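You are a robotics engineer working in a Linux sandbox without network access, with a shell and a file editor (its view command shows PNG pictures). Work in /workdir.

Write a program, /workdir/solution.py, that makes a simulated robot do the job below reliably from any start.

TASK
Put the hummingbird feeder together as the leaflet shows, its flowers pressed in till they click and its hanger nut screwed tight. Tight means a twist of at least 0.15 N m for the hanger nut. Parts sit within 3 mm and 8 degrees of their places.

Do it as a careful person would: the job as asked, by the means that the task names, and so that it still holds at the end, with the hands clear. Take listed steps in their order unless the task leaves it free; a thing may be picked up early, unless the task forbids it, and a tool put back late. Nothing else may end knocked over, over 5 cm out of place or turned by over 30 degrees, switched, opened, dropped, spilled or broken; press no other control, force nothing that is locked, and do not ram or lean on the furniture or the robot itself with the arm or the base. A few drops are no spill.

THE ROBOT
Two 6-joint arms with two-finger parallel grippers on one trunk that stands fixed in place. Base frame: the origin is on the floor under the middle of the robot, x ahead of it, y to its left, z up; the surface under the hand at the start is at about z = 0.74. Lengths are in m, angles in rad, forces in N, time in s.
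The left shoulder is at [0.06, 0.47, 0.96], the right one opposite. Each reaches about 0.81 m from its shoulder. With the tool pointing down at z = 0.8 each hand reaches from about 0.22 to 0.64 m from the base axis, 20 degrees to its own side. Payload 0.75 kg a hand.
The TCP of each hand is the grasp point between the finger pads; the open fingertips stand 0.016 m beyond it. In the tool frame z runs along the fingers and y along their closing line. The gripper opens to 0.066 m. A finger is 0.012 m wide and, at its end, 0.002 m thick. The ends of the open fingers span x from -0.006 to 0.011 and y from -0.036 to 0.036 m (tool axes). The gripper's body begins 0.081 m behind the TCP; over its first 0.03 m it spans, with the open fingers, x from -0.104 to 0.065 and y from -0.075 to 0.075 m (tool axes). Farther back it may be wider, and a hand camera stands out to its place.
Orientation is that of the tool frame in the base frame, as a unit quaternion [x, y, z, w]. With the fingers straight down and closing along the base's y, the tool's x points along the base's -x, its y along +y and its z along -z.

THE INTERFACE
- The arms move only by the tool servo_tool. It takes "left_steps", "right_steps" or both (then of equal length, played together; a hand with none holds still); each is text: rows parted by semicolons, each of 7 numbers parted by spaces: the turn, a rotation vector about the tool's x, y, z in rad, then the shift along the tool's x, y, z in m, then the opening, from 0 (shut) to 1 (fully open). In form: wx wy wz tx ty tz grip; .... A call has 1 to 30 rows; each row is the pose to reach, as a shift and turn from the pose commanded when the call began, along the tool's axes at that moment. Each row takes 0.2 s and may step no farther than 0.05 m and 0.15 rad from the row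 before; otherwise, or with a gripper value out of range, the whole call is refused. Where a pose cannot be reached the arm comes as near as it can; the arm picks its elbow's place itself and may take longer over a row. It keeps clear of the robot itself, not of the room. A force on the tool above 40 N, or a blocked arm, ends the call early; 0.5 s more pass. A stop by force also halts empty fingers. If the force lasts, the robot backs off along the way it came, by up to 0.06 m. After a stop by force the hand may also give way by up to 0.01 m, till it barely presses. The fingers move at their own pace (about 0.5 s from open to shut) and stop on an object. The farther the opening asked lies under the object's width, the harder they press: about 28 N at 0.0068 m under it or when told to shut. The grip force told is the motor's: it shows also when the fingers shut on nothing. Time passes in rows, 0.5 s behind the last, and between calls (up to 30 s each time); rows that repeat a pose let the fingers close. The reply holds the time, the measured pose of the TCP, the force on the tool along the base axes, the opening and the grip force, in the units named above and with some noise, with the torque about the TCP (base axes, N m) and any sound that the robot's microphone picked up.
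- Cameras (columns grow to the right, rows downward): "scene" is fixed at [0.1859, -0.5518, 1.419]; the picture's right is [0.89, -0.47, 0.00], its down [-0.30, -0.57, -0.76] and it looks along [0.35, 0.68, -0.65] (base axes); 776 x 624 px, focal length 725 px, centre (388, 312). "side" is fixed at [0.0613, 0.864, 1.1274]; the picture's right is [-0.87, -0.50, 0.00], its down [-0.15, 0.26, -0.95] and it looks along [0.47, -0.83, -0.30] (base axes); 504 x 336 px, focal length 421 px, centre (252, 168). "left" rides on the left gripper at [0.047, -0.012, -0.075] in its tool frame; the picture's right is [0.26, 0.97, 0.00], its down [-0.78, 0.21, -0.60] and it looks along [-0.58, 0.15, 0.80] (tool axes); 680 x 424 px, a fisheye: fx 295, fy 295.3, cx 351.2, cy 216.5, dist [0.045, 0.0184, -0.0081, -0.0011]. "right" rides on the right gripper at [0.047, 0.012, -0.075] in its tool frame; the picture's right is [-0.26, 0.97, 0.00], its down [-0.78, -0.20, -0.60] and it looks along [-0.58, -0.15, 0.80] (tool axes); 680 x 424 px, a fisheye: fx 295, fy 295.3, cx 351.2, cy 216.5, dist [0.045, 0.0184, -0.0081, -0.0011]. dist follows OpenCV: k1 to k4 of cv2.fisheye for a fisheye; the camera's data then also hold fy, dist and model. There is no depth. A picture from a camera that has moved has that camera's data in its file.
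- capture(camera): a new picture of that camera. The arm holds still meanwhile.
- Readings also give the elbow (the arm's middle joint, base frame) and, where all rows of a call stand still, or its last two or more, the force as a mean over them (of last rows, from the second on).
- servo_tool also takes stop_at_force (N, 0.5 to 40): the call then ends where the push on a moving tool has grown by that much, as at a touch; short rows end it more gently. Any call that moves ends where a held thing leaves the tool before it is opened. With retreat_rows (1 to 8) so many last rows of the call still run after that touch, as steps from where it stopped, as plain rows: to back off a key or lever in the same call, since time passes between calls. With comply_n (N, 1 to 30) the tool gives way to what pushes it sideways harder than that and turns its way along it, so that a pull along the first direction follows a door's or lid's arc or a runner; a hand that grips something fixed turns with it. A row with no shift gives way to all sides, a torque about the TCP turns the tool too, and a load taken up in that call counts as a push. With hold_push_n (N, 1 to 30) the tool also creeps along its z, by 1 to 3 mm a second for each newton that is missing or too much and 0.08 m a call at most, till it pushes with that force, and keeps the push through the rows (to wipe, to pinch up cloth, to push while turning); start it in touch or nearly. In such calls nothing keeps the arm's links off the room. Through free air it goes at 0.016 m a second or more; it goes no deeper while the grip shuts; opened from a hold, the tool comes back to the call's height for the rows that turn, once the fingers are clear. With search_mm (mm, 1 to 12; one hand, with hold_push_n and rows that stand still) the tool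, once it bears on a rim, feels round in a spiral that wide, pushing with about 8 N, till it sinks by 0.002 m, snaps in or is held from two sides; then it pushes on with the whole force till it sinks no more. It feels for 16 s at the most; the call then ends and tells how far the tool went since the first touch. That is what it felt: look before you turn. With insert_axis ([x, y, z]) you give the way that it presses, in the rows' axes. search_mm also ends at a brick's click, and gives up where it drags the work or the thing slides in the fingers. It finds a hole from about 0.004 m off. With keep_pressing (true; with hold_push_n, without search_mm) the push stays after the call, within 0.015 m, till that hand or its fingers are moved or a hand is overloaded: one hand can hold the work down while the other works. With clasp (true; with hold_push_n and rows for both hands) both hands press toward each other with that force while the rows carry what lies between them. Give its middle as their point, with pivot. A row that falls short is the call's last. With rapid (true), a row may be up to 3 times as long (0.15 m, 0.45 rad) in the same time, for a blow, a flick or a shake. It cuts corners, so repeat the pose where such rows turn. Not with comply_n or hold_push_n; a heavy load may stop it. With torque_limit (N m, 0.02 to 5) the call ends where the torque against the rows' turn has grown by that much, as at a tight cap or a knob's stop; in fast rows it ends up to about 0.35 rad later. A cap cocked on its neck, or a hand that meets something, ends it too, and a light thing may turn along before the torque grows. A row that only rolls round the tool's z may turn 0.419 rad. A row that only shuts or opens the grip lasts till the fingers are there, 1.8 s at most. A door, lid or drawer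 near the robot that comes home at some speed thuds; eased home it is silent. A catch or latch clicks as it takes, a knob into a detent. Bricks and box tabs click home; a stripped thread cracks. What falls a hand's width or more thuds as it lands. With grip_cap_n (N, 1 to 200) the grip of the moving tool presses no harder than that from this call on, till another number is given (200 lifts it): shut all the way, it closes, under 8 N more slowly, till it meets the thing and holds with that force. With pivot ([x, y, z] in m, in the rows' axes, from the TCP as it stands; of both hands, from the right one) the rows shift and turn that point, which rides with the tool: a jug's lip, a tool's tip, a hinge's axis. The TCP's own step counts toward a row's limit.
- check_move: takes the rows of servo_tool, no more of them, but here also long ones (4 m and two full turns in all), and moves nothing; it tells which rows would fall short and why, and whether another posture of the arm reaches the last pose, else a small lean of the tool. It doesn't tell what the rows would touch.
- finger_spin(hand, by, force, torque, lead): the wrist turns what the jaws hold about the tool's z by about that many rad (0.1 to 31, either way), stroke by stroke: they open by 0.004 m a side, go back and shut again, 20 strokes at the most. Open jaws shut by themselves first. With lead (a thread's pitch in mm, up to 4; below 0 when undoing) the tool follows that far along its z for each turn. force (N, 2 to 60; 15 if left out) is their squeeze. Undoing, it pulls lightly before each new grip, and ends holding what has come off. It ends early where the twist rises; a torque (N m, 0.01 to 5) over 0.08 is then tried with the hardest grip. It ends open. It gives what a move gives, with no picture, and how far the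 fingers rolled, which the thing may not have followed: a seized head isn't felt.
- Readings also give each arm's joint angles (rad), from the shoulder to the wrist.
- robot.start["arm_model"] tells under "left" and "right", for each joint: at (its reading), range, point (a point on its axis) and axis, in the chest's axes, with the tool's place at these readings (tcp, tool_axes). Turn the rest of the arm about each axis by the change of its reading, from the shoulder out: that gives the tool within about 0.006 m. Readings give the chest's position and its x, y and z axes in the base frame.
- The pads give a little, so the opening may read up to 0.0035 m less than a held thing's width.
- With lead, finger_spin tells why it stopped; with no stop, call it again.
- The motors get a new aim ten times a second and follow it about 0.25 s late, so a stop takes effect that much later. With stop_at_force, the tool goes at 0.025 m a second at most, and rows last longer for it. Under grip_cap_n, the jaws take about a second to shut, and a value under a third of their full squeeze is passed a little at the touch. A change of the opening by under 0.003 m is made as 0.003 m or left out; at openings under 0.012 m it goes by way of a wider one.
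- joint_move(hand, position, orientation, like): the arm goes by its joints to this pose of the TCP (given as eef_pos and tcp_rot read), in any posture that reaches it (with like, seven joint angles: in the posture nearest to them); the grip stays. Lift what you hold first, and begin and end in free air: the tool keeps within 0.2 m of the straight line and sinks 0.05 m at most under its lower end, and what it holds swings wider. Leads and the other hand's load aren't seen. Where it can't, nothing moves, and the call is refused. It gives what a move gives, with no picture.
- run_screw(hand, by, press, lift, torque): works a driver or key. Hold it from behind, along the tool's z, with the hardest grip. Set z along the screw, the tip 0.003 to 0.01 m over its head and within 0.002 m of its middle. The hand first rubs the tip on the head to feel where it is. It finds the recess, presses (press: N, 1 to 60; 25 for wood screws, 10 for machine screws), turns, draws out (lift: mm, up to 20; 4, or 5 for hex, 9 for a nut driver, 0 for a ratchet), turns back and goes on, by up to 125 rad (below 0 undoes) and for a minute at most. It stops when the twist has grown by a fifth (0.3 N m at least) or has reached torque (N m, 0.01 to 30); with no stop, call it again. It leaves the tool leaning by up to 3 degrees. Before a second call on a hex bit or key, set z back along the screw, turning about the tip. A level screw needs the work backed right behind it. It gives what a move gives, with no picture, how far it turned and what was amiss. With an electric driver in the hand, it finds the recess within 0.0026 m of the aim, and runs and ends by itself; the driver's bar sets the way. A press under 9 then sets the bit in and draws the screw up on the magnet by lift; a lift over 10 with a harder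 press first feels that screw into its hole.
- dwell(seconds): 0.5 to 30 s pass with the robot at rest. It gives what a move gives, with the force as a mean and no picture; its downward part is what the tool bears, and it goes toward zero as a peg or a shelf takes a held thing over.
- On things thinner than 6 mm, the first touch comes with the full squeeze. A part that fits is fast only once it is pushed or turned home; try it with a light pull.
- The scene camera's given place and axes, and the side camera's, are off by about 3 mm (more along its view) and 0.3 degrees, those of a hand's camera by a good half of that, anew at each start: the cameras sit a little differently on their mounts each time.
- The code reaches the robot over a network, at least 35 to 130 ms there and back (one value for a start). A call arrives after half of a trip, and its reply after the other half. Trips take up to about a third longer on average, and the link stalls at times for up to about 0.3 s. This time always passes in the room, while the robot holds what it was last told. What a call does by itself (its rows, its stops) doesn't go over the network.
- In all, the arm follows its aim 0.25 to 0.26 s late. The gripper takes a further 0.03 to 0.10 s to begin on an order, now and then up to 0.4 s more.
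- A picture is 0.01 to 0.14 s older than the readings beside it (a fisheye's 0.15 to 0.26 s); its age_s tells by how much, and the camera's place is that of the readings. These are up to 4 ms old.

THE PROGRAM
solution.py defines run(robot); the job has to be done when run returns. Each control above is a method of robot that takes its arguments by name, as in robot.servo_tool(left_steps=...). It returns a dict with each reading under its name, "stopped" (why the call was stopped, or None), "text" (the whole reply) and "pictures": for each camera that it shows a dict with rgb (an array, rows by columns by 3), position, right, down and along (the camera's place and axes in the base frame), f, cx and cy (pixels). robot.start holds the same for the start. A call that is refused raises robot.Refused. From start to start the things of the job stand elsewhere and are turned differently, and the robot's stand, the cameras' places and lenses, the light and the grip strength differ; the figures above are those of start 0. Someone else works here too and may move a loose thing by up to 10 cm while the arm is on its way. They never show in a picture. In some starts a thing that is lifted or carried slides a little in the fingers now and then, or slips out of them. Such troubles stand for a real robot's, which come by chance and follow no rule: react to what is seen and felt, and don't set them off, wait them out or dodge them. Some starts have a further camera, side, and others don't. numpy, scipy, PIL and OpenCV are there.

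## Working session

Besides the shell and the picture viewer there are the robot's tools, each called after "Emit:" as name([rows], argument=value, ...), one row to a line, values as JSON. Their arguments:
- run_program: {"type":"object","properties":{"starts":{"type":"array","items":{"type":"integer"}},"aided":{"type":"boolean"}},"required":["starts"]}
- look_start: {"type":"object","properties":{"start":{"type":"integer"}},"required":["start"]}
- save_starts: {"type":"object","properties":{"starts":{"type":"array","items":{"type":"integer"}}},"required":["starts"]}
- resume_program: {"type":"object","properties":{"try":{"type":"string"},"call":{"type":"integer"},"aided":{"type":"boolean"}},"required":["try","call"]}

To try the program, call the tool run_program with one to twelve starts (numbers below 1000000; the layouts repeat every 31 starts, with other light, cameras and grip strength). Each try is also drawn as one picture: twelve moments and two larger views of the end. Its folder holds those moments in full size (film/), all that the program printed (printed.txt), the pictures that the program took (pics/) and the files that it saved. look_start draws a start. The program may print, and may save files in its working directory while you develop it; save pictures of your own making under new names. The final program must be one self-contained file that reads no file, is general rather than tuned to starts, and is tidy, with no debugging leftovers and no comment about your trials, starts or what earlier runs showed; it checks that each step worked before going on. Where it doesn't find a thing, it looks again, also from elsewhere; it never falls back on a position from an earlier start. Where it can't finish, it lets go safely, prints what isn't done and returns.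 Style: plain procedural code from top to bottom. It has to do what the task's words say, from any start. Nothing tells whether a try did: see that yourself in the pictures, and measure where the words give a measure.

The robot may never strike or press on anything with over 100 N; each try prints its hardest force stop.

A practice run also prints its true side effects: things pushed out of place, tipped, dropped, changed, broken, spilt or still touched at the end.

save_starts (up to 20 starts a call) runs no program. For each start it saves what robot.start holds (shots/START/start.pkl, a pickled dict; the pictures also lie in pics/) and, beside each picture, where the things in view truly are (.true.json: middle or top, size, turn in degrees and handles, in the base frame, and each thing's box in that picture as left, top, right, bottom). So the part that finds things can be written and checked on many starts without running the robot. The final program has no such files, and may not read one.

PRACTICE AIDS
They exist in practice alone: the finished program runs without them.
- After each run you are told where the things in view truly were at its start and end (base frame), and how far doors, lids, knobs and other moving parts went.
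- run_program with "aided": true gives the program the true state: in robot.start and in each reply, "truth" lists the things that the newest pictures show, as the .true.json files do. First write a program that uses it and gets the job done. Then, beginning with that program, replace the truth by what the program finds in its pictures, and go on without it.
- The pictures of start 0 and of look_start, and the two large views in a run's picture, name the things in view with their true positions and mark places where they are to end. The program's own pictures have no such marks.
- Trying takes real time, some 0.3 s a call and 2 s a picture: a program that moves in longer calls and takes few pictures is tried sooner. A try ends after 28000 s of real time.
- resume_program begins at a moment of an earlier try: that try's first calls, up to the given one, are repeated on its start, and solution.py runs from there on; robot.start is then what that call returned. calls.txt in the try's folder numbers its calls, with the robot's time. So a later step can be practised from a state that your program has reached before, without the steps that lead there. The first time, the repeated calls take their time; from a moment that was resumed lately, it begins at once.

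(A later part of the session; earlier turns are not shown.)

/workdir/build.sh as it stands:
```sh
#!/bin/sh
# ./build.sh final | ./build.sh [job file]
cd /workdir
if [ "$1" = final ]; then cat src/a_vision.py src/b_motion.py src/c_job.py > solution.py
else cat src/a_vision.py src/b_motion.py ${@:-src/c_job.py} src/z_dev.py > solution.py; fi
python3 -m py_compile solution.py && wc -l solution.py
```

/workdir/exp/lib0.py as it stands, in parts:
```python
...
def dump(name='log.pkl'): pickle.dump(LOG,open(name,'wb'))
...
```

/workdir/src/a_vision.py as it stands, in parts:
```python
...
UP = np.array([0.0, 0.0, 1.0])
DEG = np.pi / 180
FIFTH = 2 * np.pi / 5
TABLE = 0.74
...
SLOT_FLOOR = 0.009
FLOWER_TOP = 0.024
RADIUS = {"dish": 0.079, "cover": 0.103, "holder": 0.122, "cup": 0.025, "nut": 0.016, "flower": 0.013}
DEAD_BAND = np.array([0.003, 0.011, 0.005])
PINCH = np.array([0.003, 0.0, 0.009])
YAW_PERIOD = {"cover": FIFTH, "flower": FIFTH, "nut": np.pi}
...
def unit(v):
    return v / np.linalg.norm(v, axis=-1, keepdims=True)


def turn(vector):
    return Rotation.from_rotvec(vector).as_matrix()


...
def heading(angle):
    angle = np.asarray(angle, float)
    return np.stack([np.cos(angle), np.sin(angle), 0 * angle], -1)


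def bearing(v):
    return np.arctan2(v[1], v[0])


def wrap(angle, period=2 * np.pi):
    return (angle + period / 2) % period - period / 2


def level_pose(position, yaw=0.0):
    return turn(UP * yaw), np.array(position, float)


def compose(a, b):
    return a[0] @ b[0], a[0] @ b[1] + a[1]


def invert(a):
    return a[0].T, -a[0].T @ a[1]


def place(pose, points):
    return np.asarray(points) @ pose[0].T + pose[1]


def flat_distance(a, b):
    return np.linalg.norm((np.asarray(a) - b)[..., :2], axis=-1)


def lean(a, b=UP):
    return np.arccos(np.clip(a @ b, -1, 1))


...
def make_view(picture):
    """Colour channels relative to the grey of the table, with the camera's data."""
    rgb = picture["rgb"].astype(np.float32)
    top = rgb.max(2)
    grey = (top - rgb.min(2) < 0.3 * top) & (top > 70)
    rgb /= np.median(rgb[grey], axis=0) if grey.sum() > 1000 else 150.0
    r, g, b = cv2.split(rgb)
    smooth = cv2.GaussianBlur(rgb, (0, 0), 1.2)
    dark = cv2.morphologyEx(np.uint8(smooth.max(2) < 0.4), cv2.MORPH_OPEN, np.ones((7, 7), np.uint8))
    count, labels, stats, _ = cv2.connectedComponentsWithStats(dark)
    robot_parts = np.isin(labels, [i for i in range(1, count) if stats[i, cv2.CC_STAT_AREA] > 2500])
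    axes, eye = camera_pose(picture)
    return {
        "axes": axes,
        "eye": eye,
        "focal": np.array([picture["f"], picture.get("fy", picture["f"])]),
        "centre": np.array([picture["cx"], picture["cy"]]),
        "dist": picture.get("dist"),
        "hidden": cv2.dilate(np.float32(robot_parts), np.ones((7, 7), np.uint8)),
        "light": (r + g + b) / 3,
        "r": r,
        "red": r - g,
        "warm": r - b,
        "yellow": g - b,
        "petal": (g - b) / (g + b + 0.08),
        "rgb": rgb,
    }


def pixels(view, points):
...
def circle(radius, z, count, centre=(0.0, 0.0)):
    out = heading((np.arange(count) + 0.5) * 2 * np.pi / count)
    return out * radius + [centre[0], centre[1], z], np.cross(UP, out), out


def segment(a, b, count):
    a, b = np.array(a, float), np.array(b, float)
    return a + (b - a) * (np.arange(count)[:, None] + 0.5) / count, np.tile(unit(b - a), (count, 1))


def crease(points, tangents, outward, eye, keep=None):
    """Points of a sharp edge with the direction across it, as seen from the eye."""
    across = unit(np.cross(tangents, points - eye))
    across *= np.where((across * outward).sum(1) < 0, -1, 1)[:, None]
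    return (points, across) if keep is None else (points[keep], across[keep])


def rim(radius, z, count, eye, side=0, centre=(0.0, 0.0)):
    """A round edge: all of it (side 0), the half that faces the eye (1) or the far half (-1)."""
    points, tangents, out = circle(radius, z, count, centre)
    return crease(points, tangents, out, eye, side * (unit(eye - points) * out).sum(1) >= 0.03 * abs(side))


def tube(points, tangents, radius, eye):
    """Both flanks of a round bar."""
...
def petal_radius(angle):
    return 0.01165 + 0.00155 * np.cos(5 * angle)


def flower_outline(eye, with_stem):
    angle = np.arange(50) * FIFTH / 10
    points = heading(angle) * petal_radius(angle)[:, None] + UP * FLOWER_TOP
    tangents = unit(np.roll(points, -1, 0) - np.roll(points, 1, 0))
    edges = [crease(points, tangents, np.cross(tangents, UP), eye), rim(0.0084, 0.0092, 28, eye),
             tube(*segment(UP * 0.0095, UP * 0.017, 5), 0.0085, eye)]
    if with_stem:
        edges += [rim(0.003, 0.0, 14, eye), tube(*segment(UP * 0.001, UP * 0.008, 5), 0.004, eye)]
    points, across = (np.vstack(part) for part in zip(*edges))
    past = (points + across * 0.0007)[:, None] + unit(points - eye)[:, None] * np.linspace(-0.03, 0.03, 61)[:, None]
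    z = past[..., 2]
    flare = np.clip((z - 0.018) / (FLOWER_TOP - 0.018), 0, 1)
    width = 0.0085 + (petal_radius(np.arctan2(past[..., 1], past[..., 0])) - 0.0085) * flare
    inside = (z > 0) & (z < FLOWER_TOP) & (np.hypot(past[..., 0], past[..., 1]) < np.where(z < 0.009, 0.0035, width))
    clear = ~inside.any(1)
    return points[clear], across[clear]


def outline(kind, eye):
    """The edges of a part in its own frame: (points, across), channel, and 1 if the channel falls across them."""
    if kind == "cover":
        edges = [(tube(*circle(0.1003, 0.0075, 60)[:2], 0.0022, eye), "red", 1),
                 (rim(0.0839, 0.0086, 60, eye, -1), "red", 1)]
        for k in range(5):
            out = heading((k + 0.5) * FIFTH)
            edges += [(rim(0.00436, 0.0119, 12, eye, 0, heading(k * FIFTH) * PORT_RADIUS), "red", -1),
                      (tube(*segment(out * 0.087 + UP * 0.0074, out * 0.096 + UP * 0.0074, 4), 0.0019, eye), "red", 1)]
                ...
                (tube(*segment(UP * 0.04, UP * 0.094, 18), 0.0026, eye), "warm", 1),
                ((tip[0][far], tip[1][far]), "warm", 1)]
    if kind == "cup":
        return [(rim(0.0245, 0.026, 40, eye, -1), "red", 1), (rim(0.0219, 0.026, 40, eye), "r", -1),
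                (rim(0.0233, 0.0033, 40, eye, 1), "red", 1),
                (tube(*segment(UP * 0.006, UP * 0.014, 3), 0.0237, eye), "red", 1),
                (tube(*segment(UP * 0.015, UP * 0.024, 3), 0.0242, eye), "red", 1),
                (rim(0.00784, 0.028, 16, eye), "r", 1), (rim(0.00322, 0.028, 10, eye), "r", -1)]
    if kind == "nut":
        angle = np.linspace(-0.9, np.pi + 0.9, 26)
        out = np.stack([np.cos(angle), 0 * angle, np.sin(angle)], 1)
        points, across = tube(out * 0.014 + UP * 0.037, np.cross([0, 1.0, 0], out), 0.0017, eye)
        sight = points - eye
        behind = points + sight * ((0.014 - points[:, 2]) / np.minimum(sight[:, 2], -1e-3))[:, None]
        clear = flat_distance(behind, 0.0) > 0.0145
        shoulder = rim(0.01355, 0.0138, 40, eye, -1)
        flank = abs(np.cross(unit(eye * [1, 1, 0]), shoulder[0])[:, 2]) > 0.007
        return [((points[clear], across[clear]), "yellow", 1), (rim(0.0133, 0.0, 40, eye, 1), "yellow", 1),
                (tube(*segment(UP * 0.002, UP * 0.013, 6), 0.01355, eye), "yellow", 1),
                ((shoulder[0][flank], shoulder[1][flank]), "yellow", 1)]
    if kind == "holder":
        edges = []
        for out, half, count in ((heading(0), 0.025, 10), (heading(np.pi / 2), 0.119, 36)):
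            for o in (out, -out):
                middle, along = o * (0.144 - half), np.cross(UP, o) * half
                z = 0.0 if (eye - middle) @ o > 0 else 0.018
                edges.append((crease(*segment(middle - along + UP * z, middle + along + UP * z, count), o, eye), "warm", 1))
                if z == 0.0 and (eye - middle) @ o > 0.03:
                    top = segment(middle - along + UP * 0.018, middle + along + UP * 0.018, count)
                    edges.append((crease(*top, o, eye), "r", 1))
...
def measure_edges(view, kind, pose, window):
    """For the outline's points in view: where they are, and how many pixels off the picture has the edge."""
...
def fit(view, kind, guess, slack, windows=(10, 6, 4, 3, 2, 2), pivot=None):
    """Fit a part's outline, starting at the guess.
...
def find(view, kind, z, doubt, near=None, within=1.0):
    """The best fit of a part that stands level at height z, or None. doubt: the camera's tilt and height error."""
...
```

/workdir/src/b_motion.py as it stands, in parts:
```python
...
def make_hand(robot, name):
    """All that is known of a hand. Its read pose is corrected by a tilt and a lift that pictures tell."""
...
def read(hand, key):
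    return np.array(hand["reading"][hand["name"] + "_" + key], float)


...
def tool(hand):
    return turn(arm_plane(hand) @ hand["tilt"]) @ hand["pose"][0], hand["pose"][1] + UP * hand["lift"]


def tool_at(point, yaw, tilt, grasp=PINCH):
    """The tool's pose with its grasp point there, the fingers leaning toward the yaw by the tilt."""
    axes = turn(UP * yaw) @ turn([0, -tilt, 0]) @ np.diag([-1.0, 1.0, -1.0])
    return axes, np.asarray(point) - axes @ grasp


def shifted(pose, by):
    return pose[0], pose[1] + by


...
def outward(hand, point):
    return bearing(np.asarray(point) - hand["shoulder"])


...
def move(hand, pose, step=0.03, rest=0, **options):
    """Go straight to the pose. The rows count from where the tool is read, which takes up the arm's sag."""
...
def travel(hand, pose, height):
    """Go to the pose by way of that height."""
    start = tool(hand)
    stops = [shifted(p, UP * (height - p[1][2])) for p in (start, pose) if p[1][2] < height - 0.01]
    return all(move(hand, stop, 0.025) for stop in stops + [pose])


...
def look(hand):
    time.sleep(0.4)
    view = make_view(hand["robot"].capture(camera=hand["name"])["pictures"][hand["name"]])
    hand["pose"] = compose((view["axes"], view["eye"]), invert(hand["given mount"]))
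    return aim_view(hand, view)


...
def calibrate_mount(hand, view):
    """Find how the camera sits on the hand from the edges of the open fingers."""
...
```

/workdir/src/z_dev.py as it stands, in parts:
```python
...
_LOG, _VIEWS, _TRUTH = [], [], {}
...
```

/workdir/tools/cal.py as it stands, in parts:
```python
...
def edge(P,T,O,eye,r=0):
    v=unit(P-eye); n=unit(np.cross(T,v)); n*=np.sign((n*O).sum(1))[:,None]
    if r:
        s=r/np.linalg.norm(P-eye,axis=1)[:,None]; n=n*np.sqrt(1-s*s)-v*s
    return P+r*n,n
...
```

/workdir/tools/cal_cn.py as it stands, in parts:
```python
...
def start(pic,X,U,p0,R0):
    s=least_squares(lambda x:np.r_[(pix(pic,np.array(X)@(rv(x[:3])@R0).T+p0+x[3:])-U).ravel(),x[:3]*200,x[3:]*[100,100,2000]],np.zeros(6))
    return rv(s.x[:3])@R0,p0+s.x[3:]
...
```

View /workdir/view/g.png

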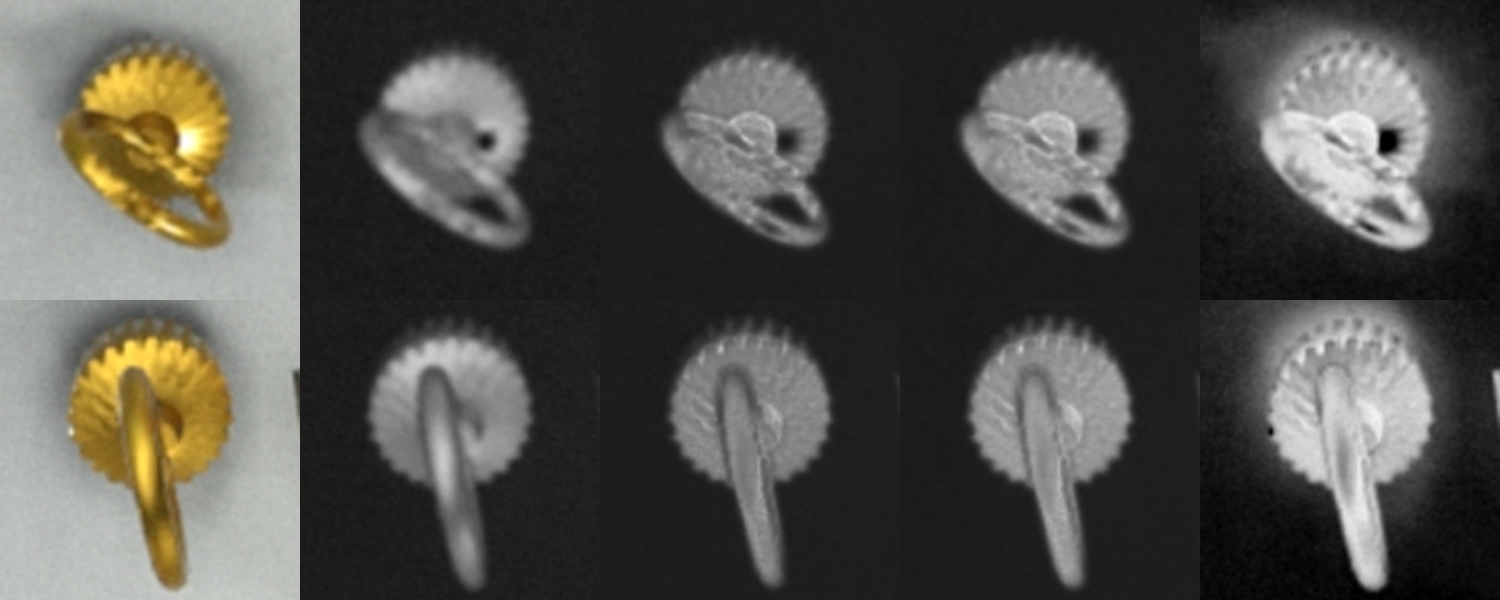

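```bash
cd /workdir && python3 - <<'EOF'
import re
s=open('src/a_vision.py').read()
old=s[s.index('def flower_outline'):s.index('def outline(kind')]
new='''def unhidden(edges, eye, is_solid):
    """Those points of the edges past which the eye sees the background and not the part itself."""
    points, across = (np.vstack(part) for part in zip(*edges))
    past = (points + across * 0.0007)[:, None] + unit(points - eye)[:, None] * np.linspace(-0.045, 0.045, 91)[:, None]
    clear = ~is_solid(*np.moveaxis(past, -1, 0)).any(1)
    return points[clear], across[clear]


def in_flower(x, y, z):
    flare = np.clip((z - 0.018) / (FLOWER_TOP - 0.018), 0, 1)
    width = 0.0085 + (petal_radius(np.arctan2(y, x)) - 0.0085) * flare
    return (z > 0) & (z < FLOWER_TOP) & (np.hypot(x, y) < np.where(z < 0.009, 0.0035, width))


def in_nut(x, y, z):
    body = (z > NUT_BODY - 0.001) & (np.hypot(x, y) < np.interp(z, [NUT_BODY, 0.019, 0.023, 0.024], [NUT_RADIUS, 0.004, 0.004, 0]))
    return body | (np.hypot(np.hypot(x, z - 0.037) - 0.014, y) < 0.0018)


def flower_outline(eye, with_stem):
    angle = np.arange(50) * FIFTH / 10
    points = heading(angle) * petal_radius(angle)[:, None] + UP * FLOWER_TOP
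    tangents = unit(np.roll(points, -1, 0) - np.roll(points, 1, 0))
    edges = [crease(points, tangents, np.cross(tangents, UP), eye), rim(0.0084, 0.0092, 28, eye),
             tube(*segment(UP * 0.0095, UP * 0.017, 5), 0.0085, eye)]
    if with_stem:
        edges += [rim(0.003, 0.0, 14, eye), tube(*segment(UP * 0.001, UP * 0.008, 5), 0.004, eye)]
    return unhidden(edges, eye, in_flower)


def nut_outline(eye):
    """From above the brass flank mirrors the table, so that only the shoulder shows an edge."""
    angle = np.linspace(-0.9, np.pi + 0.9, 26)
    out = np.stack([np.cos(angle), 0 * angle, np.sin(angle)], 1)
    edges = [tube(out * 0.014 + UP * 0.037, np.cross([0, 1.0, 0], out), 0.0017, eye)]
    if lean(unit(eye)) < 0.6:
        edges += [rim(NUT_RADIUS, NUT_BODY, 60, eye)]
    else:
        edges += [rim(NUT_RADIUS, NUT_BODY, 40, eye, -1), rim(NUT_RADIUS, 0.0, 40, eye, 1),
                  tube(*segment(UP * 0.002, UP * 0.012, 5), NUT_RADIUS, eye)]
    return unhidden(edges, eye, in_nut)


'''
s=s.replace(old,new)
old=s[s.index('    if kind == "nut":\n        angle'):s.index('    if kind == "holder":\n        edges = []')]
s=s.replace(old,'    if kind == "nut":\n        return [(nut_outline(eye), "yellow", 1)]\n')
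s=s.replace('FLOWER_TOP = 0.024\n','FLOWER_TOP = 0.024\nNUT_RADIUS = 0.0132\nNUT_BODY = 0.0138\n')
open('src/a_vision.py','w').write(s)
EOF
cat > exp/e13.py <<'EOF'
def run(robot):
    hands = left, right = [make_hand(robot, n) for n in ("left", "right")]
    for hand in hands: travel(hand, tool_at([0.33, 0.02 + 0.26 * hand["side"], 0.99], 0.0, 0.0), 0.95)
    robot.capture(camera='scene'); T = {k: list(v) for k, v in _TRUTH.items()}
    v = look(right); calibrate_mount(right, v); print(v['dev']['fits']['fingers']['score'])
    data = []
    fl = sorted(T['flower port'], key=lambda t: flat_distance(t['centre'], right['shoulder']))[0]
    for kind, t, z, low, tilt in (('nut', T['hanger nut'][0], TABLE, 0.03, 0.1), ('cup', T['ant moat cup'][0], TABLE, 0.045, 0.35), ('flower', fl, TABLE + 0.009, 0.036, 0.25)):
        p = np.array(t['centre']) * [1, 1, 0] + UP * z; yaw = outward(right, p); A = turn(UP * yaw)
        travel(right, tool_at(p + UP * 0.12, yaw, tilt), 0.88)
        for o in ((0, 0, 0.07), (-0.04, 0, 0.05), (-0.02, 0.03, 0.045), (-0.02, -0.03, 0.045), (0.01, 0, 0.04), (0, 0, 0.025), (0, 0, 0.01), (0, 0, 0)):
            move(right, tool_at(p + A @ o + UP * low, yaw, tilt), 0.02, 1)
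            v = look(right)
            data.append({'kind': kind, 'rgb': v['dev']['rgb'], 'tool': right['pose'], 'mount': right['mount'], 'p': p, 'yaw': t['yaw'] * DEG, 'view': {k: v[k] for k in ('focal', 'centre', 'dist')}})
    _pk.dump(data, open('cal.pkl', 'wb'))
    move(right, shifted(tool(right), UP * 0.1))
EOF
./build.sh exp/e13.py
```

```text
686 solution.py
```

Emit:
run_program(starts=[0,1,2], aided=true)

```text
start 0: the program ran to its end; ended at 58 s after 60 calls; force stops 0; side effects: none; picture: runs/017_start0/film.png
truly, at the start (base frame, m): feeder dish middle [0.535, 0.095, 0.789], turned -121.0 degrees; feeder cover middle [0.42, 0.371, 0.755], turned -109.0 degrees; ant moat cup middle [0.571, -0.108, 0.754], turned -122.0 degrees; flower port middle [0.483, -0.061, 0.761], turned -92.0 degrees; flower port middle [0.481, -0.108, 0.761], turned -92.0 degrees; flower port middle [0.479, -0.155, 0.761], turned -92.0 degrees; flower port middle [0.477, -0.202, 0.761], turned -92.0 degrees; flower port middle [0.475, -0.249, 0.761], turned -92.0 degrees; hanger nut middle [0.583, -0.219, 0.766], turned -119.0 degrees; flower holder middle [0.479, -0.155, 0.749], turned -92.0 degrees
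truly, at the end (base frame, m): feeder dish middle [0.535, 0.095, 0.789], turned -121.0 degrees; feeder cover middle [0.42, 0.371, 0.755], turned -109.0 degrees; ant moat cup middle [0.571, -0.108, 0.754], turned -122.0 degrees; flower port middle [0.483, -0.061, 0.761], turned -92.0 degrees; flower port middle [0.481, -0.108, 0.761], turned -92.0 degrees; flower port middle [0.479, -0.155, 0.761], turned -92.0 degrees; flower port middle [0.477, -0.202, 0.761], turned -92.0 degrees; flower port middle [0.475, -0.249, 0.761], turned -92.0 degrees; hanger nut middle [0.583, -0.219, 0.766], turned -119.0 degrees; flower holder middle [0.479, -0.155, 0.749], turned -92.0 degrees
0.8823529411764706

start 1: the program ran to its end; ended at 56 s after 60 calls; force stops 0; side effects: none; picture: runs/017_start1/film.png
truly, at the start (base frame, m): feeder dish middle [0.468, 0.126, 0.789], turned -110.0 degrees; feeder cover middle [0.567, 0.369, 0.755], turned -90.0 degrees; ant moat cup middle [0.635, -0.069, 0.754], turned -54.0 degrees; flower port middle [0.334, -0.092, 0.761], turned -63.0 degrees; flower port middle [0.355, -0.134, 0.761], turned -63.0 degrees; flower port middle [0.376, -0.176, 0.761], turned -63.0 degrees; flower port middle [0.397, -0.218, 0.761], turned -63.0 degrees; flower port middle [0.418, -0.26, 0.761], turned -63.0 degrees; hanger nut middle [0.596, -0.224, 0.766], turned -60.0 degrees; flower holder middle [0.376, -0.176, 0.749], turned -63.0 degrees
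truly, at the end (base frame, m): feeder dish middle [0.468, 0.126, 0.789], turned -110.0 degrees; feeder cover middle [0.567, 0.369, 0.755], turned -90.0 degrees; ant moat cup middle [0.635, -0.069, 0.754], turned -54.0 degrees; flower port middle [0.334, -0.092, 0.761], turned -63.0 degrees; flower port middle [0.355, -0.134, 0.761], turned -63.0 degrees; flower port middle [0.376, -0.176, 0.761], turned -63.0 degrees; flower port middle [0.397, -0.218, 0.761], turned -63.0 degrees; flower port middle [0.418, -0.26, 0.761], turned -63.0 degrees; hanger nut middle [0.694, -0.228, 0.766], turned -77.0 degrees; flower holder middle [0.376, -0.176, 0.749], turned -63.0 degrees
0.9411764705882353
   [24 servo_tool] right hand out of reach, approached as far as the arm can: row 3 (row 3: the arm is stretched; short by 0.01 m and 0.017 rad)
   [25 servo_tool] right hand out of reach, approached as far as the arm can: row 1 (row 1: the arm is stretched; short by 0.021 m and 0.035 rad)
   [26 servo_tool] right hand out of reach, approached as far as the arm can: row 1 (row 1: the arm is stretched; short by 0.015 m and 0.017 rad)
   [30 servo_tool] right hand out of reach, approached as far as the arm can: row 2 (row 2: joint 2 at its end (1 is at the shoulder); short by 0.018 m and 0.0 rad)
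   [32 servo_tool] right hand out of reach, approached as far as the arm can: row 1 (row 1: joint 2 at its end (1 is at the shoulder); short by 0.009 m and 0.0 rad)
   [34 servo_tool] right hand out of reach, approached as far as the arm can: row 1 (row 1: joint 2 at its end (1 is at the shoulder); short by 0.013 m and 0.0 rad)
   [36 servo_tool] right hand out of reach, approached as far as the arm can: row 1 (row 1: joint 2 at its end (1 is at the shoulder); short by 0.017 m and 0.0 rad)
   [38 servo_tool] right hand out of reach, approached as far as the arm can: row 1 (row 1: joint 2 at its end (1 is at the shoulder); short by 0.014 m and 0.0 rad)
   [40 servo_tool] right hand out of reach, approached as far as the arm can: row 1 (row 1: joint 2 at its end (1 is at the shoulder); short by 0.015 m and 0.0 rad)
   [42 servo_tool] right hand out of reach, approached as far as the arm can: row 2 (row 2: joint 2 at its end (1 is at the shoulder); short by 0.022 m and 0.0 rad)

start 2: the program ran to its end; ended at 60 s after 60 calls; force stops 0; side effects: none; picture: runs/017_start2/film.png
truly, at the start (base frame, m): feeder dish middle [0.492, 0.105, 0.789], turned -61.0 degrees; feeder cover middle [0.45, 0.359, 0.755], turned -101.0 degrees; ant moat cup middle [0.626, -0.114, 0.754], turned -112.0 degrees; flower port middle [0.327, -0.088, 0.761], turned -61.0 degrees; flower port middle [0.35, -0.129, 0.761], turned -61.0 degrees; flower port middle [0.373, -0.17, 0.761], turned -61.0 degrees; flower port middle [0.396, -0.211, 0.761], turned -61.0 degrees; flower port middle [0.419, -0.252, 0.761], turned -61.0 degrees; hanger nut middle [0.489, -0.12, 0.766], turned -61.0 degrees; flower holder middle [0.373, -0.17, 0.749], turned -61.0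 degrees
truly, at the end (base frame, m): feeder dish middle [0.492, 0.105, 0.789], turned -61.0 degrees; feeder cover middle [0.45, 0.359, 0.755], turned -101.0 degrees; ant moat cup middle [0.626, -0.114, 0.754], turned -112.0 degrees; flower port middle [0.327, -0.088, 0.761], turned -61.0 degrees; flower port middle [0.35, -0.129, 0.761], turned -61.0 degrees; flower port middle [0.373, -0.17, 0.761], turned -61.0 degrees; flower port middle [0.396, -0.211, 0.761], turned -61.0 degrees; flower port middle [0.419, -0.252, 0.761], turned -61.0 degrees; hanger nut middle [0.489, -0.12, 0.766], turned -61.0 degrees; flower holder middle [0.373, -0.17, 0.749], turned -61.0 degrees
0.9411764705882353
   [24 servo_tool] right hand out of reach, approached as far as the arm can: row 6 (row 6: joint 2 at its end (1 is at the shoulder); short by 0.013 m and 0.017 rad)
   [26 servo_tool] right hand out of reach, approached as far as the arm can: row 1 (row 1: the arm is stretched; short by 0.012 m and 0.017 rad)
   [34 servo_tool] right hand out of reach, approached as far as the arm can: row 3 (row 3: joint 2 at its end (1 is at the shoulder); short by 0.01 m and 0.0 rad)
   [42 servo_tool] right hand out of reach, approached as far as the arm can: row 4 (row 4: the arm is stretched; short by 0.011 m and 0.0 rad)
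```

```bash
cd /workdir && cat tools/kin.py; python3 - <<'EOF'
import pickle,numpy as np
np.set_printoptions(precision=3,suppress=True,linewidth=150)
for s in (0,1,2):
    d=pickle.load(open('/workdir/shots/%d/start.pkl'%s,'rb'))
    m=d['arm_model']['right']
    print(s,d['chest position'])
    if s==0: print(m)
EOF
cat > tools/cal_scale.py <<'EOF'
import sys,pickle,numpy as np
from scipy.optimize import least_squares
exec(open('/workdir/src/a_vision.py').read())
np.set_printoptions(precision=2,suppress=True,linewidth=170)
def mk(d):
    ax,eye=compose(d['tool'],d['mount'])
    return make_view({'rgb':d['rgb'],'right':ax[:,0],'down':ax[:,1],'along':ax[:,2],'position':eye,'f':d['view']['focal'][0],'fy':d['view']['focal'][1],'cx':d['view']['centre'][0],'cy':d['view']['centre'][1],'dist':d['view']['dist']})
if __name__=='__main__':
  for run in sys.argv[1:]:
    D=pickle.load(open('/workdir/runs/%s/cal.pkl'%run,'rb'))
    for kind in ('nut','cup','flower'):
        E,Q,S,A=[],[],[],[]
        for d in D:
            if d['kind']!=kind: continue
            v=mk(d); r=find(v,kind,d['p'][2],(0.03,0.006),d['p'],0.02)
            if not r: S.append(0); continue
            r=fit(v,kind,r['pose'],(0.03,0.3,0.03,0.03),(4,3,2,2))
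            S.append(r['score']); E.append(v['eye']); Q.append(r['pose'][1]-v['eye']); A.append(r['pose'][0][:2,2]/DEG)
        if len(E)<4: print(run,kind,S); continue
        E,Q=np.array(E),np.array(Q)
        f=lambda x:np.r_[((E+x[3]*Q@turn(x[4:7]).T-x[:3])*1e3).ravel(),x[4:7]/0.1]
        x=least_squares(f,np.r_[E[0]+Q[0],1,0,0,0],loss='soft_l1',f_scale=.5).x
        print(run,kind,'scale %.3f'%x[3],'rot',x[4:7]/DEG,'P-true',(x[:3]-d['p'] if 0 else x[:3]-[dd for dd in D if dd['kind']==kind][0]['p'])*1e3,'rms',f(x)[:-3].reshape(-1,3).std(0),'tilt',np.mean(A,0),'score',np.array(S))
EOF
python3 tools/cal_scale.py 017_start0 017_start1 017_start2
```

```text
from vis import *
J=[0,1,3,4,5,6]
def fk(m,q,chest=np.array([0,0,.96])):
    R=np.eye(3); t=np.zeros(3); A=[];Pp=[]
    for j,a in zip(J,q):
        ax=unit(np.array(m['axis'][j])); pt=np.array(m['point'][j])
        A.append(R@ax); Pp.append(R@pt+t); Q=rv(ax*(a-m['at'][j]))
        t=R@(pt-Q@pt)+t; R=R@Q
    p=R@m['tcp']+t; A=np.array(A)
    return p+chest,R@Rot.from_matrix(np.array(m['tool_axes']).T).as_matrix(),np.vstack([np.cross(A,p-np.array(Pp)).T,A.T])
def ik(m,p,R,q):
    q=np.array(q,float)
    for _ in range(40):
        p0,R0,Jc=fk(m,q); e=np.r_[p-p0,Rot.from_matrix(R@R0.T).as_rotvec()]
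        if abs(e).max()<1e-6: break
        d=np.linalg.solve(Jc.T@Jc+1e-6*np.eye(6),Jc.T@e); q+=d/max(1,abs(d).max()/.3)
    return q,abs(e).max()
0 [-0.0002, 0.0002, 0.9602]
{'at': [0.86848, 0.0761, 0.0, 1.32697, -0.00035, 1.75929, 0.86464], 'range': [[-3.05433, 3.05433], [-1.81514, 1.22173], [0.0, 0.0], [0.03491, 3.10669], [-3.05433, 3.05433], [-1.8326, 2.19911], [-3.05433, 3.05433]], 'point': [[0.06, -0.47, -0.0481], [0.06, -0.47, 0.0], [0.06, -0.47, 0.0], [0.1131, -0.4073, 0.2946], [0.2405, -0.2567, 0.328], [0.3042, -0.1815, 0.3447], [0.3028, -0.1832, 0.24]], 'axis': [[0.0, 0.0, 1.0], [-0.7634, 0.646, 0.0], [0.0, 0.0, 0.0], [-0.7634, 0.646, 0.0], [0.6369, 0.7526, 0.1669], [-0.7633, 0.646, -0.0004], [-0.0131, -0.0162, -0.9998]], 'slides': [False, False, False, False, False, False, False], 'tcp': [0.3016, -0.1847, 0.145], 'tool_axes': [[-0.9999, -0.003, 0.0124], [-0.0032, 0.9999, -0.0161], [-0.0123, -0.0162, -0.9998]]}
1 [0.0, 0.0, 0.96]
2 [0.0, -0.0, 0.9601]
017_start0 nut scale 0.964 rot [-0.95 -1.89 -1.58] P-true [ 1.84 -6.56  4.2 ] rms [0.3  0.11 0.44] tilt [ 0.72 -0.97] score [0.87 0.92 0.91 0.9  0.88 0.88 0.86 0.85]
017_start0 cup scale 0.975 rot [-0.27 -1.22 -1.32] P-true [ 2.85 -6.93  1.68] rms [0.2  0.2  0.29] tilt [0.93 0.34] score [0.92 0.92 0.94 0.93 0.92 0.93 0.91 0.93]
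017_start0 flower scale 1.014 rot [-0.98 -1.31 -0.77] P-true [ 3.39 -6.7   0.1 ] rms [0.64 0.97 0.79] tilt [-1.4   0.21] score [0.69 0.83 0.77 0.83 0.77 0.86 0.83 0.87]
017_start1 nut [0, 0, 0, 0, 0, 0, 0, 0]
017_start1 cup scale 0.973 rot [-1.03 -1.16 -0.31] P-true [-0.85 -4.28  2.63] rms [0.06 0.13 0.15] tilt [ 1.01 -0.66] score [0.88 0.94 0.93 0.93 0.94 0.94 0.95 0.93]
017_start1 flower scale 0.998 rot [-0.99 -0.13  0.73] P-true [-0.95 -1.83  2.54] rms [1.13 0.61 1.88] tilt [-2.13 -0.45] score [0.73 0.72 0.8  0.84 0.75 0.75 0.72 0.  ]
017_start2 nut scale 0.966 rot [ 1.32 -1.4  -1.09] P-true [ 3.44 -3.92  2.64] rms [0.24 0.13 0.63] tilt [0.39 1.59] score [0.86 0.88 0.93 0.86 0.81 0.84 0.72 0.72]
017_start2 cup scale 0.962 rot [ 1.19 -0.83 -1.59] P-true [ 1.14 -4.78  2.5 ] rms [2.51 1.55 3.24] tilt [0.78 1.48] score [0.96 0.93 0.95 0.96 0.91 0.93 0.92 0.93]
017_start2 flower scale 1.024 rot [ 1.57 -0.25 -0.24] P-true [ 0.27 -0.88 -0.1 ] rms [1.01 0.52 1.13] tilt [-0.69  0.27] score [0.78 0.77 0.74 0.75 0.83 0.7  0.75 0.77]
```

```bash
cd /workdir && sed -i 's/NUT_RADIUS = 0.0132/NUT_RADIUS = 0.0129/' src/a_vision.py && cat > tools/cal_show.py <<'EOF'
import sys; sys.argv,args=sys.argv[:1],sys.argv[1:]
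exec(open('/workdir/tools/cal_scale.py').read().split("if __name__")[0])
kind=args[0]; rows=[]
for run in args[1:]:
    D=[d for d in pickle.load(open('/workdir/runs/%s/cal.pkl'%run,'rb')) if d['kind']==kind]; ims=[]
    for d in [D[i] for i in (0,1,2,5,7)]:
        v=mk(d); r=find(v,kind,d['p'][2],(0.03,0.006),d['p'],0.02)
        pose=r['pose'] if r else level_pose(d['p'])
        if r: r=fit(v,kind,r['pose'],(0.03,0.3,0.03,0.03),(4,3,2,2)); pose=r['pose']
        c=pixels(v,pose[1]+UP*0.018); h=int(0.022*295/np.linalg.norm(pose[1]+UP*.018-v['eye'])); s=150/h
        M=np.array([[s,0,150-s*c[0]],[0,s,150-s*c[1]]]); im=cv2.warpAffine(d['rgb'][:,:,::-1],M,(300,300),flags=cv2.INTER_CUBIC)
        pts,ac,off,found,shown=measure_edges(v,kind,pose,2)
        for uv,ok in zip(pixels(v,pts),found&(abs(off)<1)):
            cv2.circle(im,tuple(int(x) for x in np.round((M@[*uv,1])*16)),20,(0,160,0) if ok else (255,0,0),-1,cv2.LINE_AA,4)
        ims.append(im)
    rows.append(np.hstack(ims))
cv2.imwrite('/workdir/view/g.png',np.vstack(rows))
EOF
python3 tools/cal_show.py flower 017_start0 017_start1 017_start2
```

```text
(no output)
```

View /workdir/view/g.png

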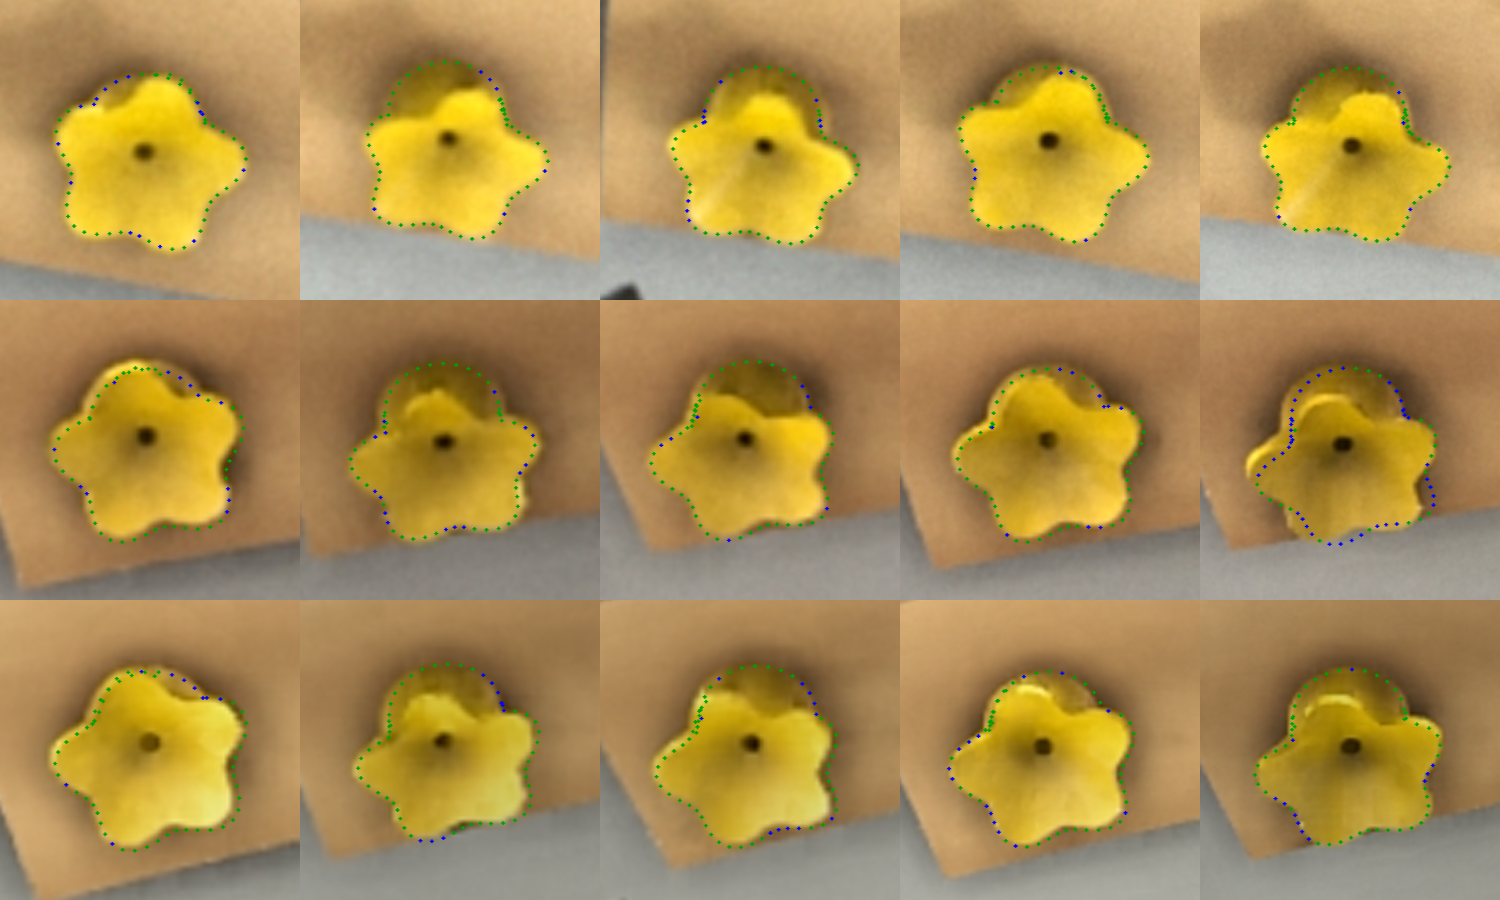

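```bash
cd /workdir && cat > tools/cal_flower2.py <<'EOF'
import sys
exec(open('/workdir/tools/cal_scale.py').read().split("if __name__")[0])
names=['r0','amp','amp2','zlow','klow','rb','zb','zh','rh']
M=dict(r0=11.65,amp=1.55,amp2=0,zlow=22.0,klow=-0.1,rb=8.4,zb=9.2,zh=17.5,rh=1.0)
def pr(a,M): return (M['r0']+M['amp']*np.cos(5*a)+M['amp2']*np.cos(10*a))*1e-3
def edges(eye,M):
    a=np.arange(50)*FIFTH/10; E=[]
    for z,k in ((24,0),(M['zlow'],M['klow'])):
        p=heading(a)*(pr(a,M)+k*1e-3)[:,None]+UP*z*1e-3; t=unit(np.roll(p,-1,0)-np.roll(p,1,0)); E.append(crease(p,t,np.cross(t,UP),eye)+(np.cross(t,UP),p))
    top,low=E; near=((eye-top[3])*top[2]).sum(1)>0
    pts=np.where(near[:,None],low[0],top[0]); ac=np.where(near[:,None],low[1],top[1])
    E=[(pts,ac),rim(M['rb']*1e-3,M['zb']*1e-3,28,eye),tube(*segment(UP*0.0105,UP*0.017,4),M['rb']*1e-3,eye)]
    return [np.vstack(x) for x in zip(*E)], rim(M['rh']*1e-3,M['zh']*1e-3,10,eye), near
def solid(x,y,z):
    flare=np.clip((z-0.018)/(M['zlow']*1e-3-0.018),0,1); w=0.0084+(pr(np.arctan2(y,x),M)-0.0084)*flare
    return (z>0)&(z<0.024)&(np.hypot(x,y)<np.where(z<0.009,0.0035,w))
def keepmask(pts,ac,eye):
    past=(pts+ac*0.0007)[:,None]+unit(pts-eye)[:,None]*np.linspace(-0.045,0.045,91)[:,None]
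    return ~solid(*np.moveaxis(past,-1,0)).any(1)
def outline(kind,eye):
    (p,a),h,_=edges(eye,M); k=keepmask(p,a,eye); return [((p[k],a[k]),'petal',1),(h,'light',-1)]
V=[]
for ri,run in enumerate(sys.argv[1:]):
    for d in pickle.load(open('/workdir/runs/%s/cal.pkl'%run,'rb')):
        if d['kind']!='flower': continue
        v=mk(d); r=find(v,'flower',d['p'][2],(0.03,0.006),d['p'],0.02)
        if r: V.append([ri,v,r['pose']])
        print('%.2f'%(r['score'] if r else 0),end=' ')
print()
nr=len(sys.argv)-1
for it in range(4):
    obs=[]; sc=[]
    for e in V:
        ri,v,pose=e; r=fit(v,'flower',level_pose(pose[1],bearing(pose[0][:,0])),(0.03,0.3,0.03,0.03),(4,3,2,2)); e[2]=pose=r['pose']; sc.append(r['score'])
        eye=place(invert(pose),v['eye']); (p,a),h,_=edges(eye,M); k=np.r_[keepmask(p,a,eye),np.ones(10,bool)]
        pts,ac,off,found,shown=measure_edges(v,'flower',pose,3); obs.append((k,eye,pts,ac,off,found))
    print('scores',np.round(np.mean(sc),3),np.min(sc))
    def res(x):
        m=dict(zip(names,x[:len(names)])); out=[]; y=x[len(names):]
        for i,((ri,v,pose),(k,eye,pts,ac,off,found)) in enumerate(zip(V,obs)):
            (p,a),h,_=edges(eye,m); q=np.vstack([p,h[0]])[k]; g=y[ri*9:ri*9+9]; own=y[nr*9+i*3:nr*9+i*3+3]
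            R=turn([g[6],g[7],0])@turn(UP*g[8]); pos=v['eye']+turn(g[3:6])@(g[:3]*1e-3+own*1e-3-v['eye'])
            out+=[((((q@R.T+pos)-pts)*ac).sum(1)-off)[found]/0.5,own/0.3]
        return np.concatenate(out+[[(m['r0']+m['amp']+m['amp2']-13.2)/PR],*[y[ri*9+3:ri*9+8]/0.03 for ri in range(nr)]])
    PR=0.02
    x0=[M[n] for n in names]
    for ri in range(nr):
        ps=[e[2] for e in V if e[0]==ri]; y0=bearing(ps[0][0][:,0]); x0+=list(np.mean([p[1] for p in ps],0)*1e3)+[0]*5+[y0]
        for e in V:
            if e[0]==ri and it==0: e[2]=level_pose(e[2][1],y0+wrap(bearing(e[2][0][:,0])-y0,FIFTH))
    if it==0: continue
    s=least_squares(res,np.r_[x0,np.zeros(3*len(V))],loss='soft_l1',max_nfev=12); M.update(zip(names,s.x))
    print({k:round(float(v),2) for k,v in M.items()},'rms',np.sqrt(np.mean(np.clip(s.fun,-3,3)**2))*.5,'own',s.x[-3*len(V):].reshape(-1,3).std(0)); print(s.x[len(names):len(names)+9*nr].reshape(-1,9)[:,3:8]/DEG)
EOF
time python3 tools/cal_flower2.py 017_start0 017_start1 017_start2
```

```text
0.71 0.79 0.76 0.90 0.76 0.85 0.73 0.78 0.72 0.75 0.82 0.73 0.71 0.71 0.66 0.00 0.77 0.72 0.67 0.72 0.73 0.77 0.74 0.76 
scores 0.73 0.6438356164383562
scores 0.731 0.647887323943662
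{'r0': 11.68, 'amp': 1.49, 'amp2': -0.02, 'zlow': 21.88, 'klow': -0.06, 'rb': 8.16, 'zb': 8.09, 'zh': 16.26, 'rh': 1.3} rms 0.7172571684240554 own [0.3  0.31 0.31]
[[ 0.31  0.97  1.19  0.56 -0.61]
 [ 0.95  0.94 -0.95 -0.57 -2.33]
 [-1.06  0.61  1.09 -1.83 -1.28]]
scores 0.787 0.6666666666666666
{'r0': 11.76, 'amp': 1.48, 'amp2': -0.05, 'zlow': 21.83, 'klow': -0.13, 'rb': 7.88, 'zb': 8.11, 'zh': 16.49, 'rh': 1.34} rms 0.7353134298063756 own [0.3  0.3  0.15]
[[-0.16  0.24  0.79  0.65  0.83]
 [ 0.48  0.33 -1.15 -1.22 -0.65]
 [-0.83  0.07  1.27 -3.18  0.1 ]]
scores 0.78 0.6805555555555556
{'r0': 11.78, 'amp': 1.46, 'amp2': -0.05, 'zlow': 21.74, 'klow': -0.14, 'rb': 7.69, 'zb': 7.99, 'zh': 16.66, 'rh': 1.33} rms 0.7505746934149554 own [0.29 0.28 0.15]
[[-0.08  0.17  0.72  0.97  1.27]
 [ 0.56  0.33 -1.13 -1.14  0.22]
 [-0.83  0.06  1.3  -3.65  0.7 ]]
real	1m8.052s
user	1m10.205s
sys	0m0.615s
```

```bash
cd /workdir && python3 - <<'EOF'
exec(open('/workdir/tools/cal_scale.py').read().split("if __name__")[0])
rows=[]
for run in ('017_start0','017_start1','017_start2'):
    d=[d for d in pickle.load(open('/workdir/runs/%s/cal.pkl'%run,'rb')) if d['kind']=='flower'][7]; v=mk(d)
    r=find(v,'flower',d['p'][2],(0.03,0.006),d['p'],0.02); p=r['pose'][1] if r else d['p']
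    c=pixels(v,p+UP*.018).astype(int); s=(slice(c[1]-60,c[1]+60),slice(c[0]-60,c[0]+60))
    r,g,b=cv2.split(v['rgb'][s]); out=[d['rgb'][s][:,:,::-1]]
    for ch in ((g-b),(g-b)/(g+b+.08),(g-0.5*r-0.5*b)*2+.2,(g-.35*r-.65*b)/(g+r+b+.1)*4):
        out.append(cv2.cvtColor(np.uint8(np.clip(ch*220+20,0,255)),cv2.COLOR_GRAY2BGR))
    rows.append(np.hstack([cv2.resize(o,(300,300),interpolation=cv2.INTER_CUBIC) for o in out]))
cv2.imwrite('/workdir/view/g.png',np.vstack(rows))
EOF
```

```text
(no output)
```

View /workdir/view/g.png

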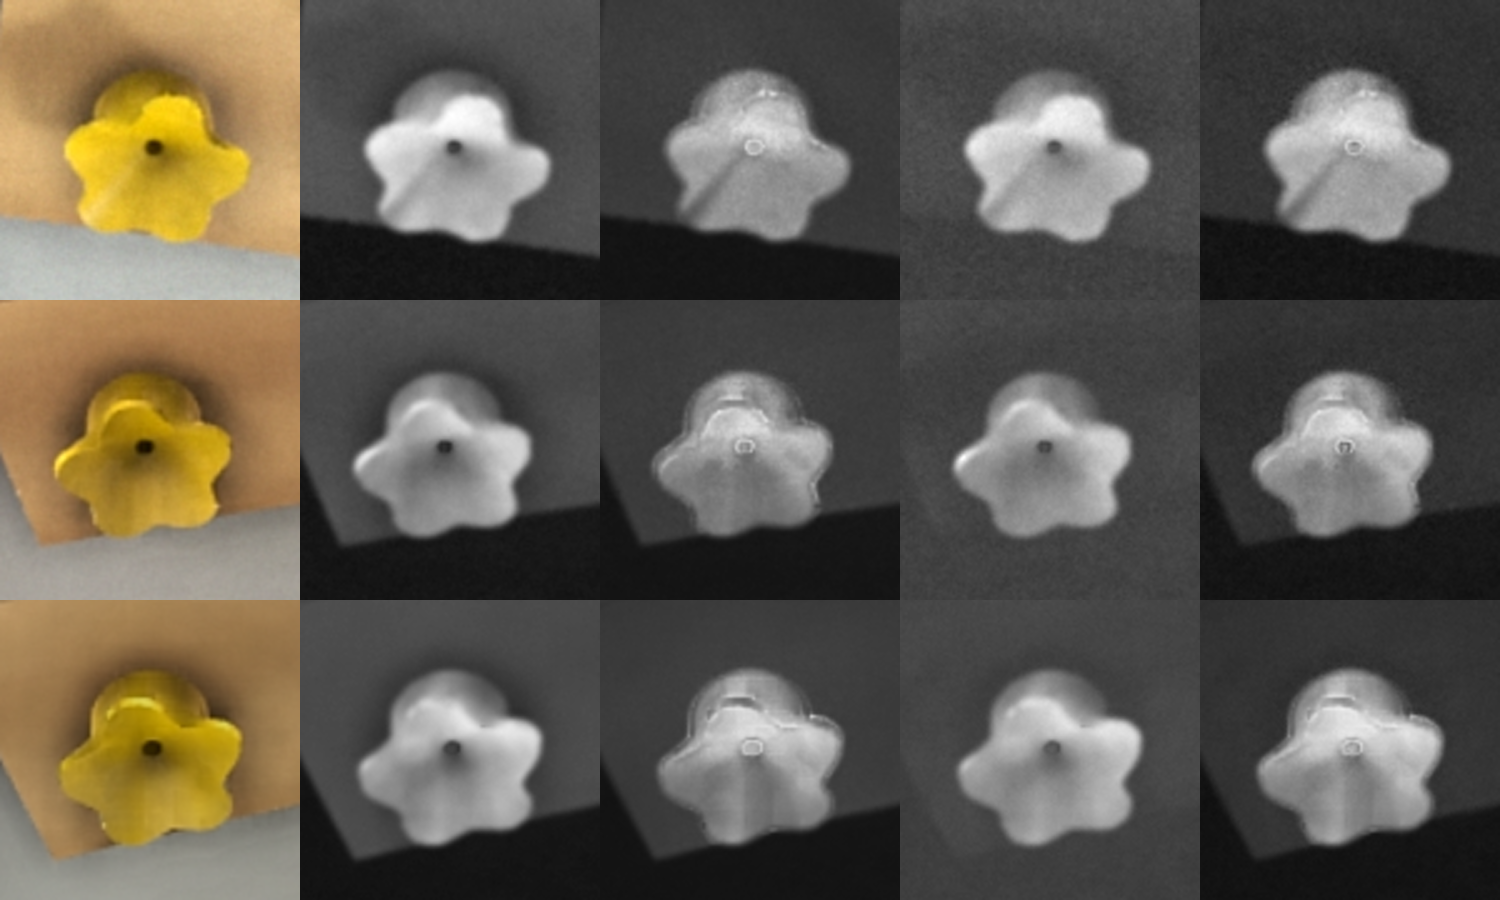

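```bash
cd /workdir && sed -i 's|"petal": (g - b) / (g + b + 0.08),|"petal": g - 0.35 * r - 0.65 * b,|' src/a_vision.py && sed -i 's/^M=dict.*/M=dict(r0=11.7,amp=1.5,amp2=0,zlow=22.0,klow=-0.1,rb=8.2,zb=8.8,zh=16.5,rh=1.3)/' tools/cal_flower2.py && time python3 tools/cal_flower2.py 017_start0 017_start1 017_start2
```

```text
0.90 0.89 0.83 0.90 0.87 0.86 0.82 0.78 0.87 0.87 0.90 0.83 0.86 0.83 0.80 0.82 0.90 0.87 0.91 0.83 0.86 0.92 0.87 0.76 
scores 0.848 0.7605633802816901
scores 0.849 0.7605633802816901
{'r0': 11.67, 'amp': 1.57, 'amp2': -0.04, 'zlow': 22.09, 'klow': -0.06, 'rb': 8.37, 'zb': 9.0, 'zh': 16.78, 'rh': 1.35} rms 0.646055981806441 own [0.21 0.2  0.11]
[[-0.09  0.16  0.69  0.61  2.62]
 [ 0.63  0.36 -0.95  1.09  2.09]
 [-0.76 -0.04  1.17 -1.74  2.01]]
scores 0.857 0.7671232876712328
{'r0': 11.65, 'amp': 1.57, 'amp2': -0.03, 'zlow': 22.34, 'klow': -0.09, 'rb': 8.58, 'zb': 9.43, 'zh': 16.9, 'rh': 1.35} rms 0.4776287630962096 own [0.34 0.34 0.18]
[[-0.16  0.17  0.64 -0.79  1.68]
 [ 0.63  0.35 -0.96  0.88  1.22]
 [-0.75 -0.03  1.2  -1.25  1.06]]
scores 0.88 0.7972972972972973
{'r0': 11.74, 'amp': 1.56, 'amp2': -0.07, 'zlow': 22.36, 'klow': -0.05, 'rb': 8.49, 'zb': 9.54, 'zh': 16.98, 'rh': 1.34} rms 0.7330036216531828 own [0.11 0.11 0.06]
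[[-0.1   0.18  0.68  1.    3.02]
 [ 0.59  0.42 -0.98  0.98  2.45]
 [-0.74  0.    1.19 -1.66  2.22]]
real	0m46.834s
user	0m48.934s
sys	0m0.524s
```

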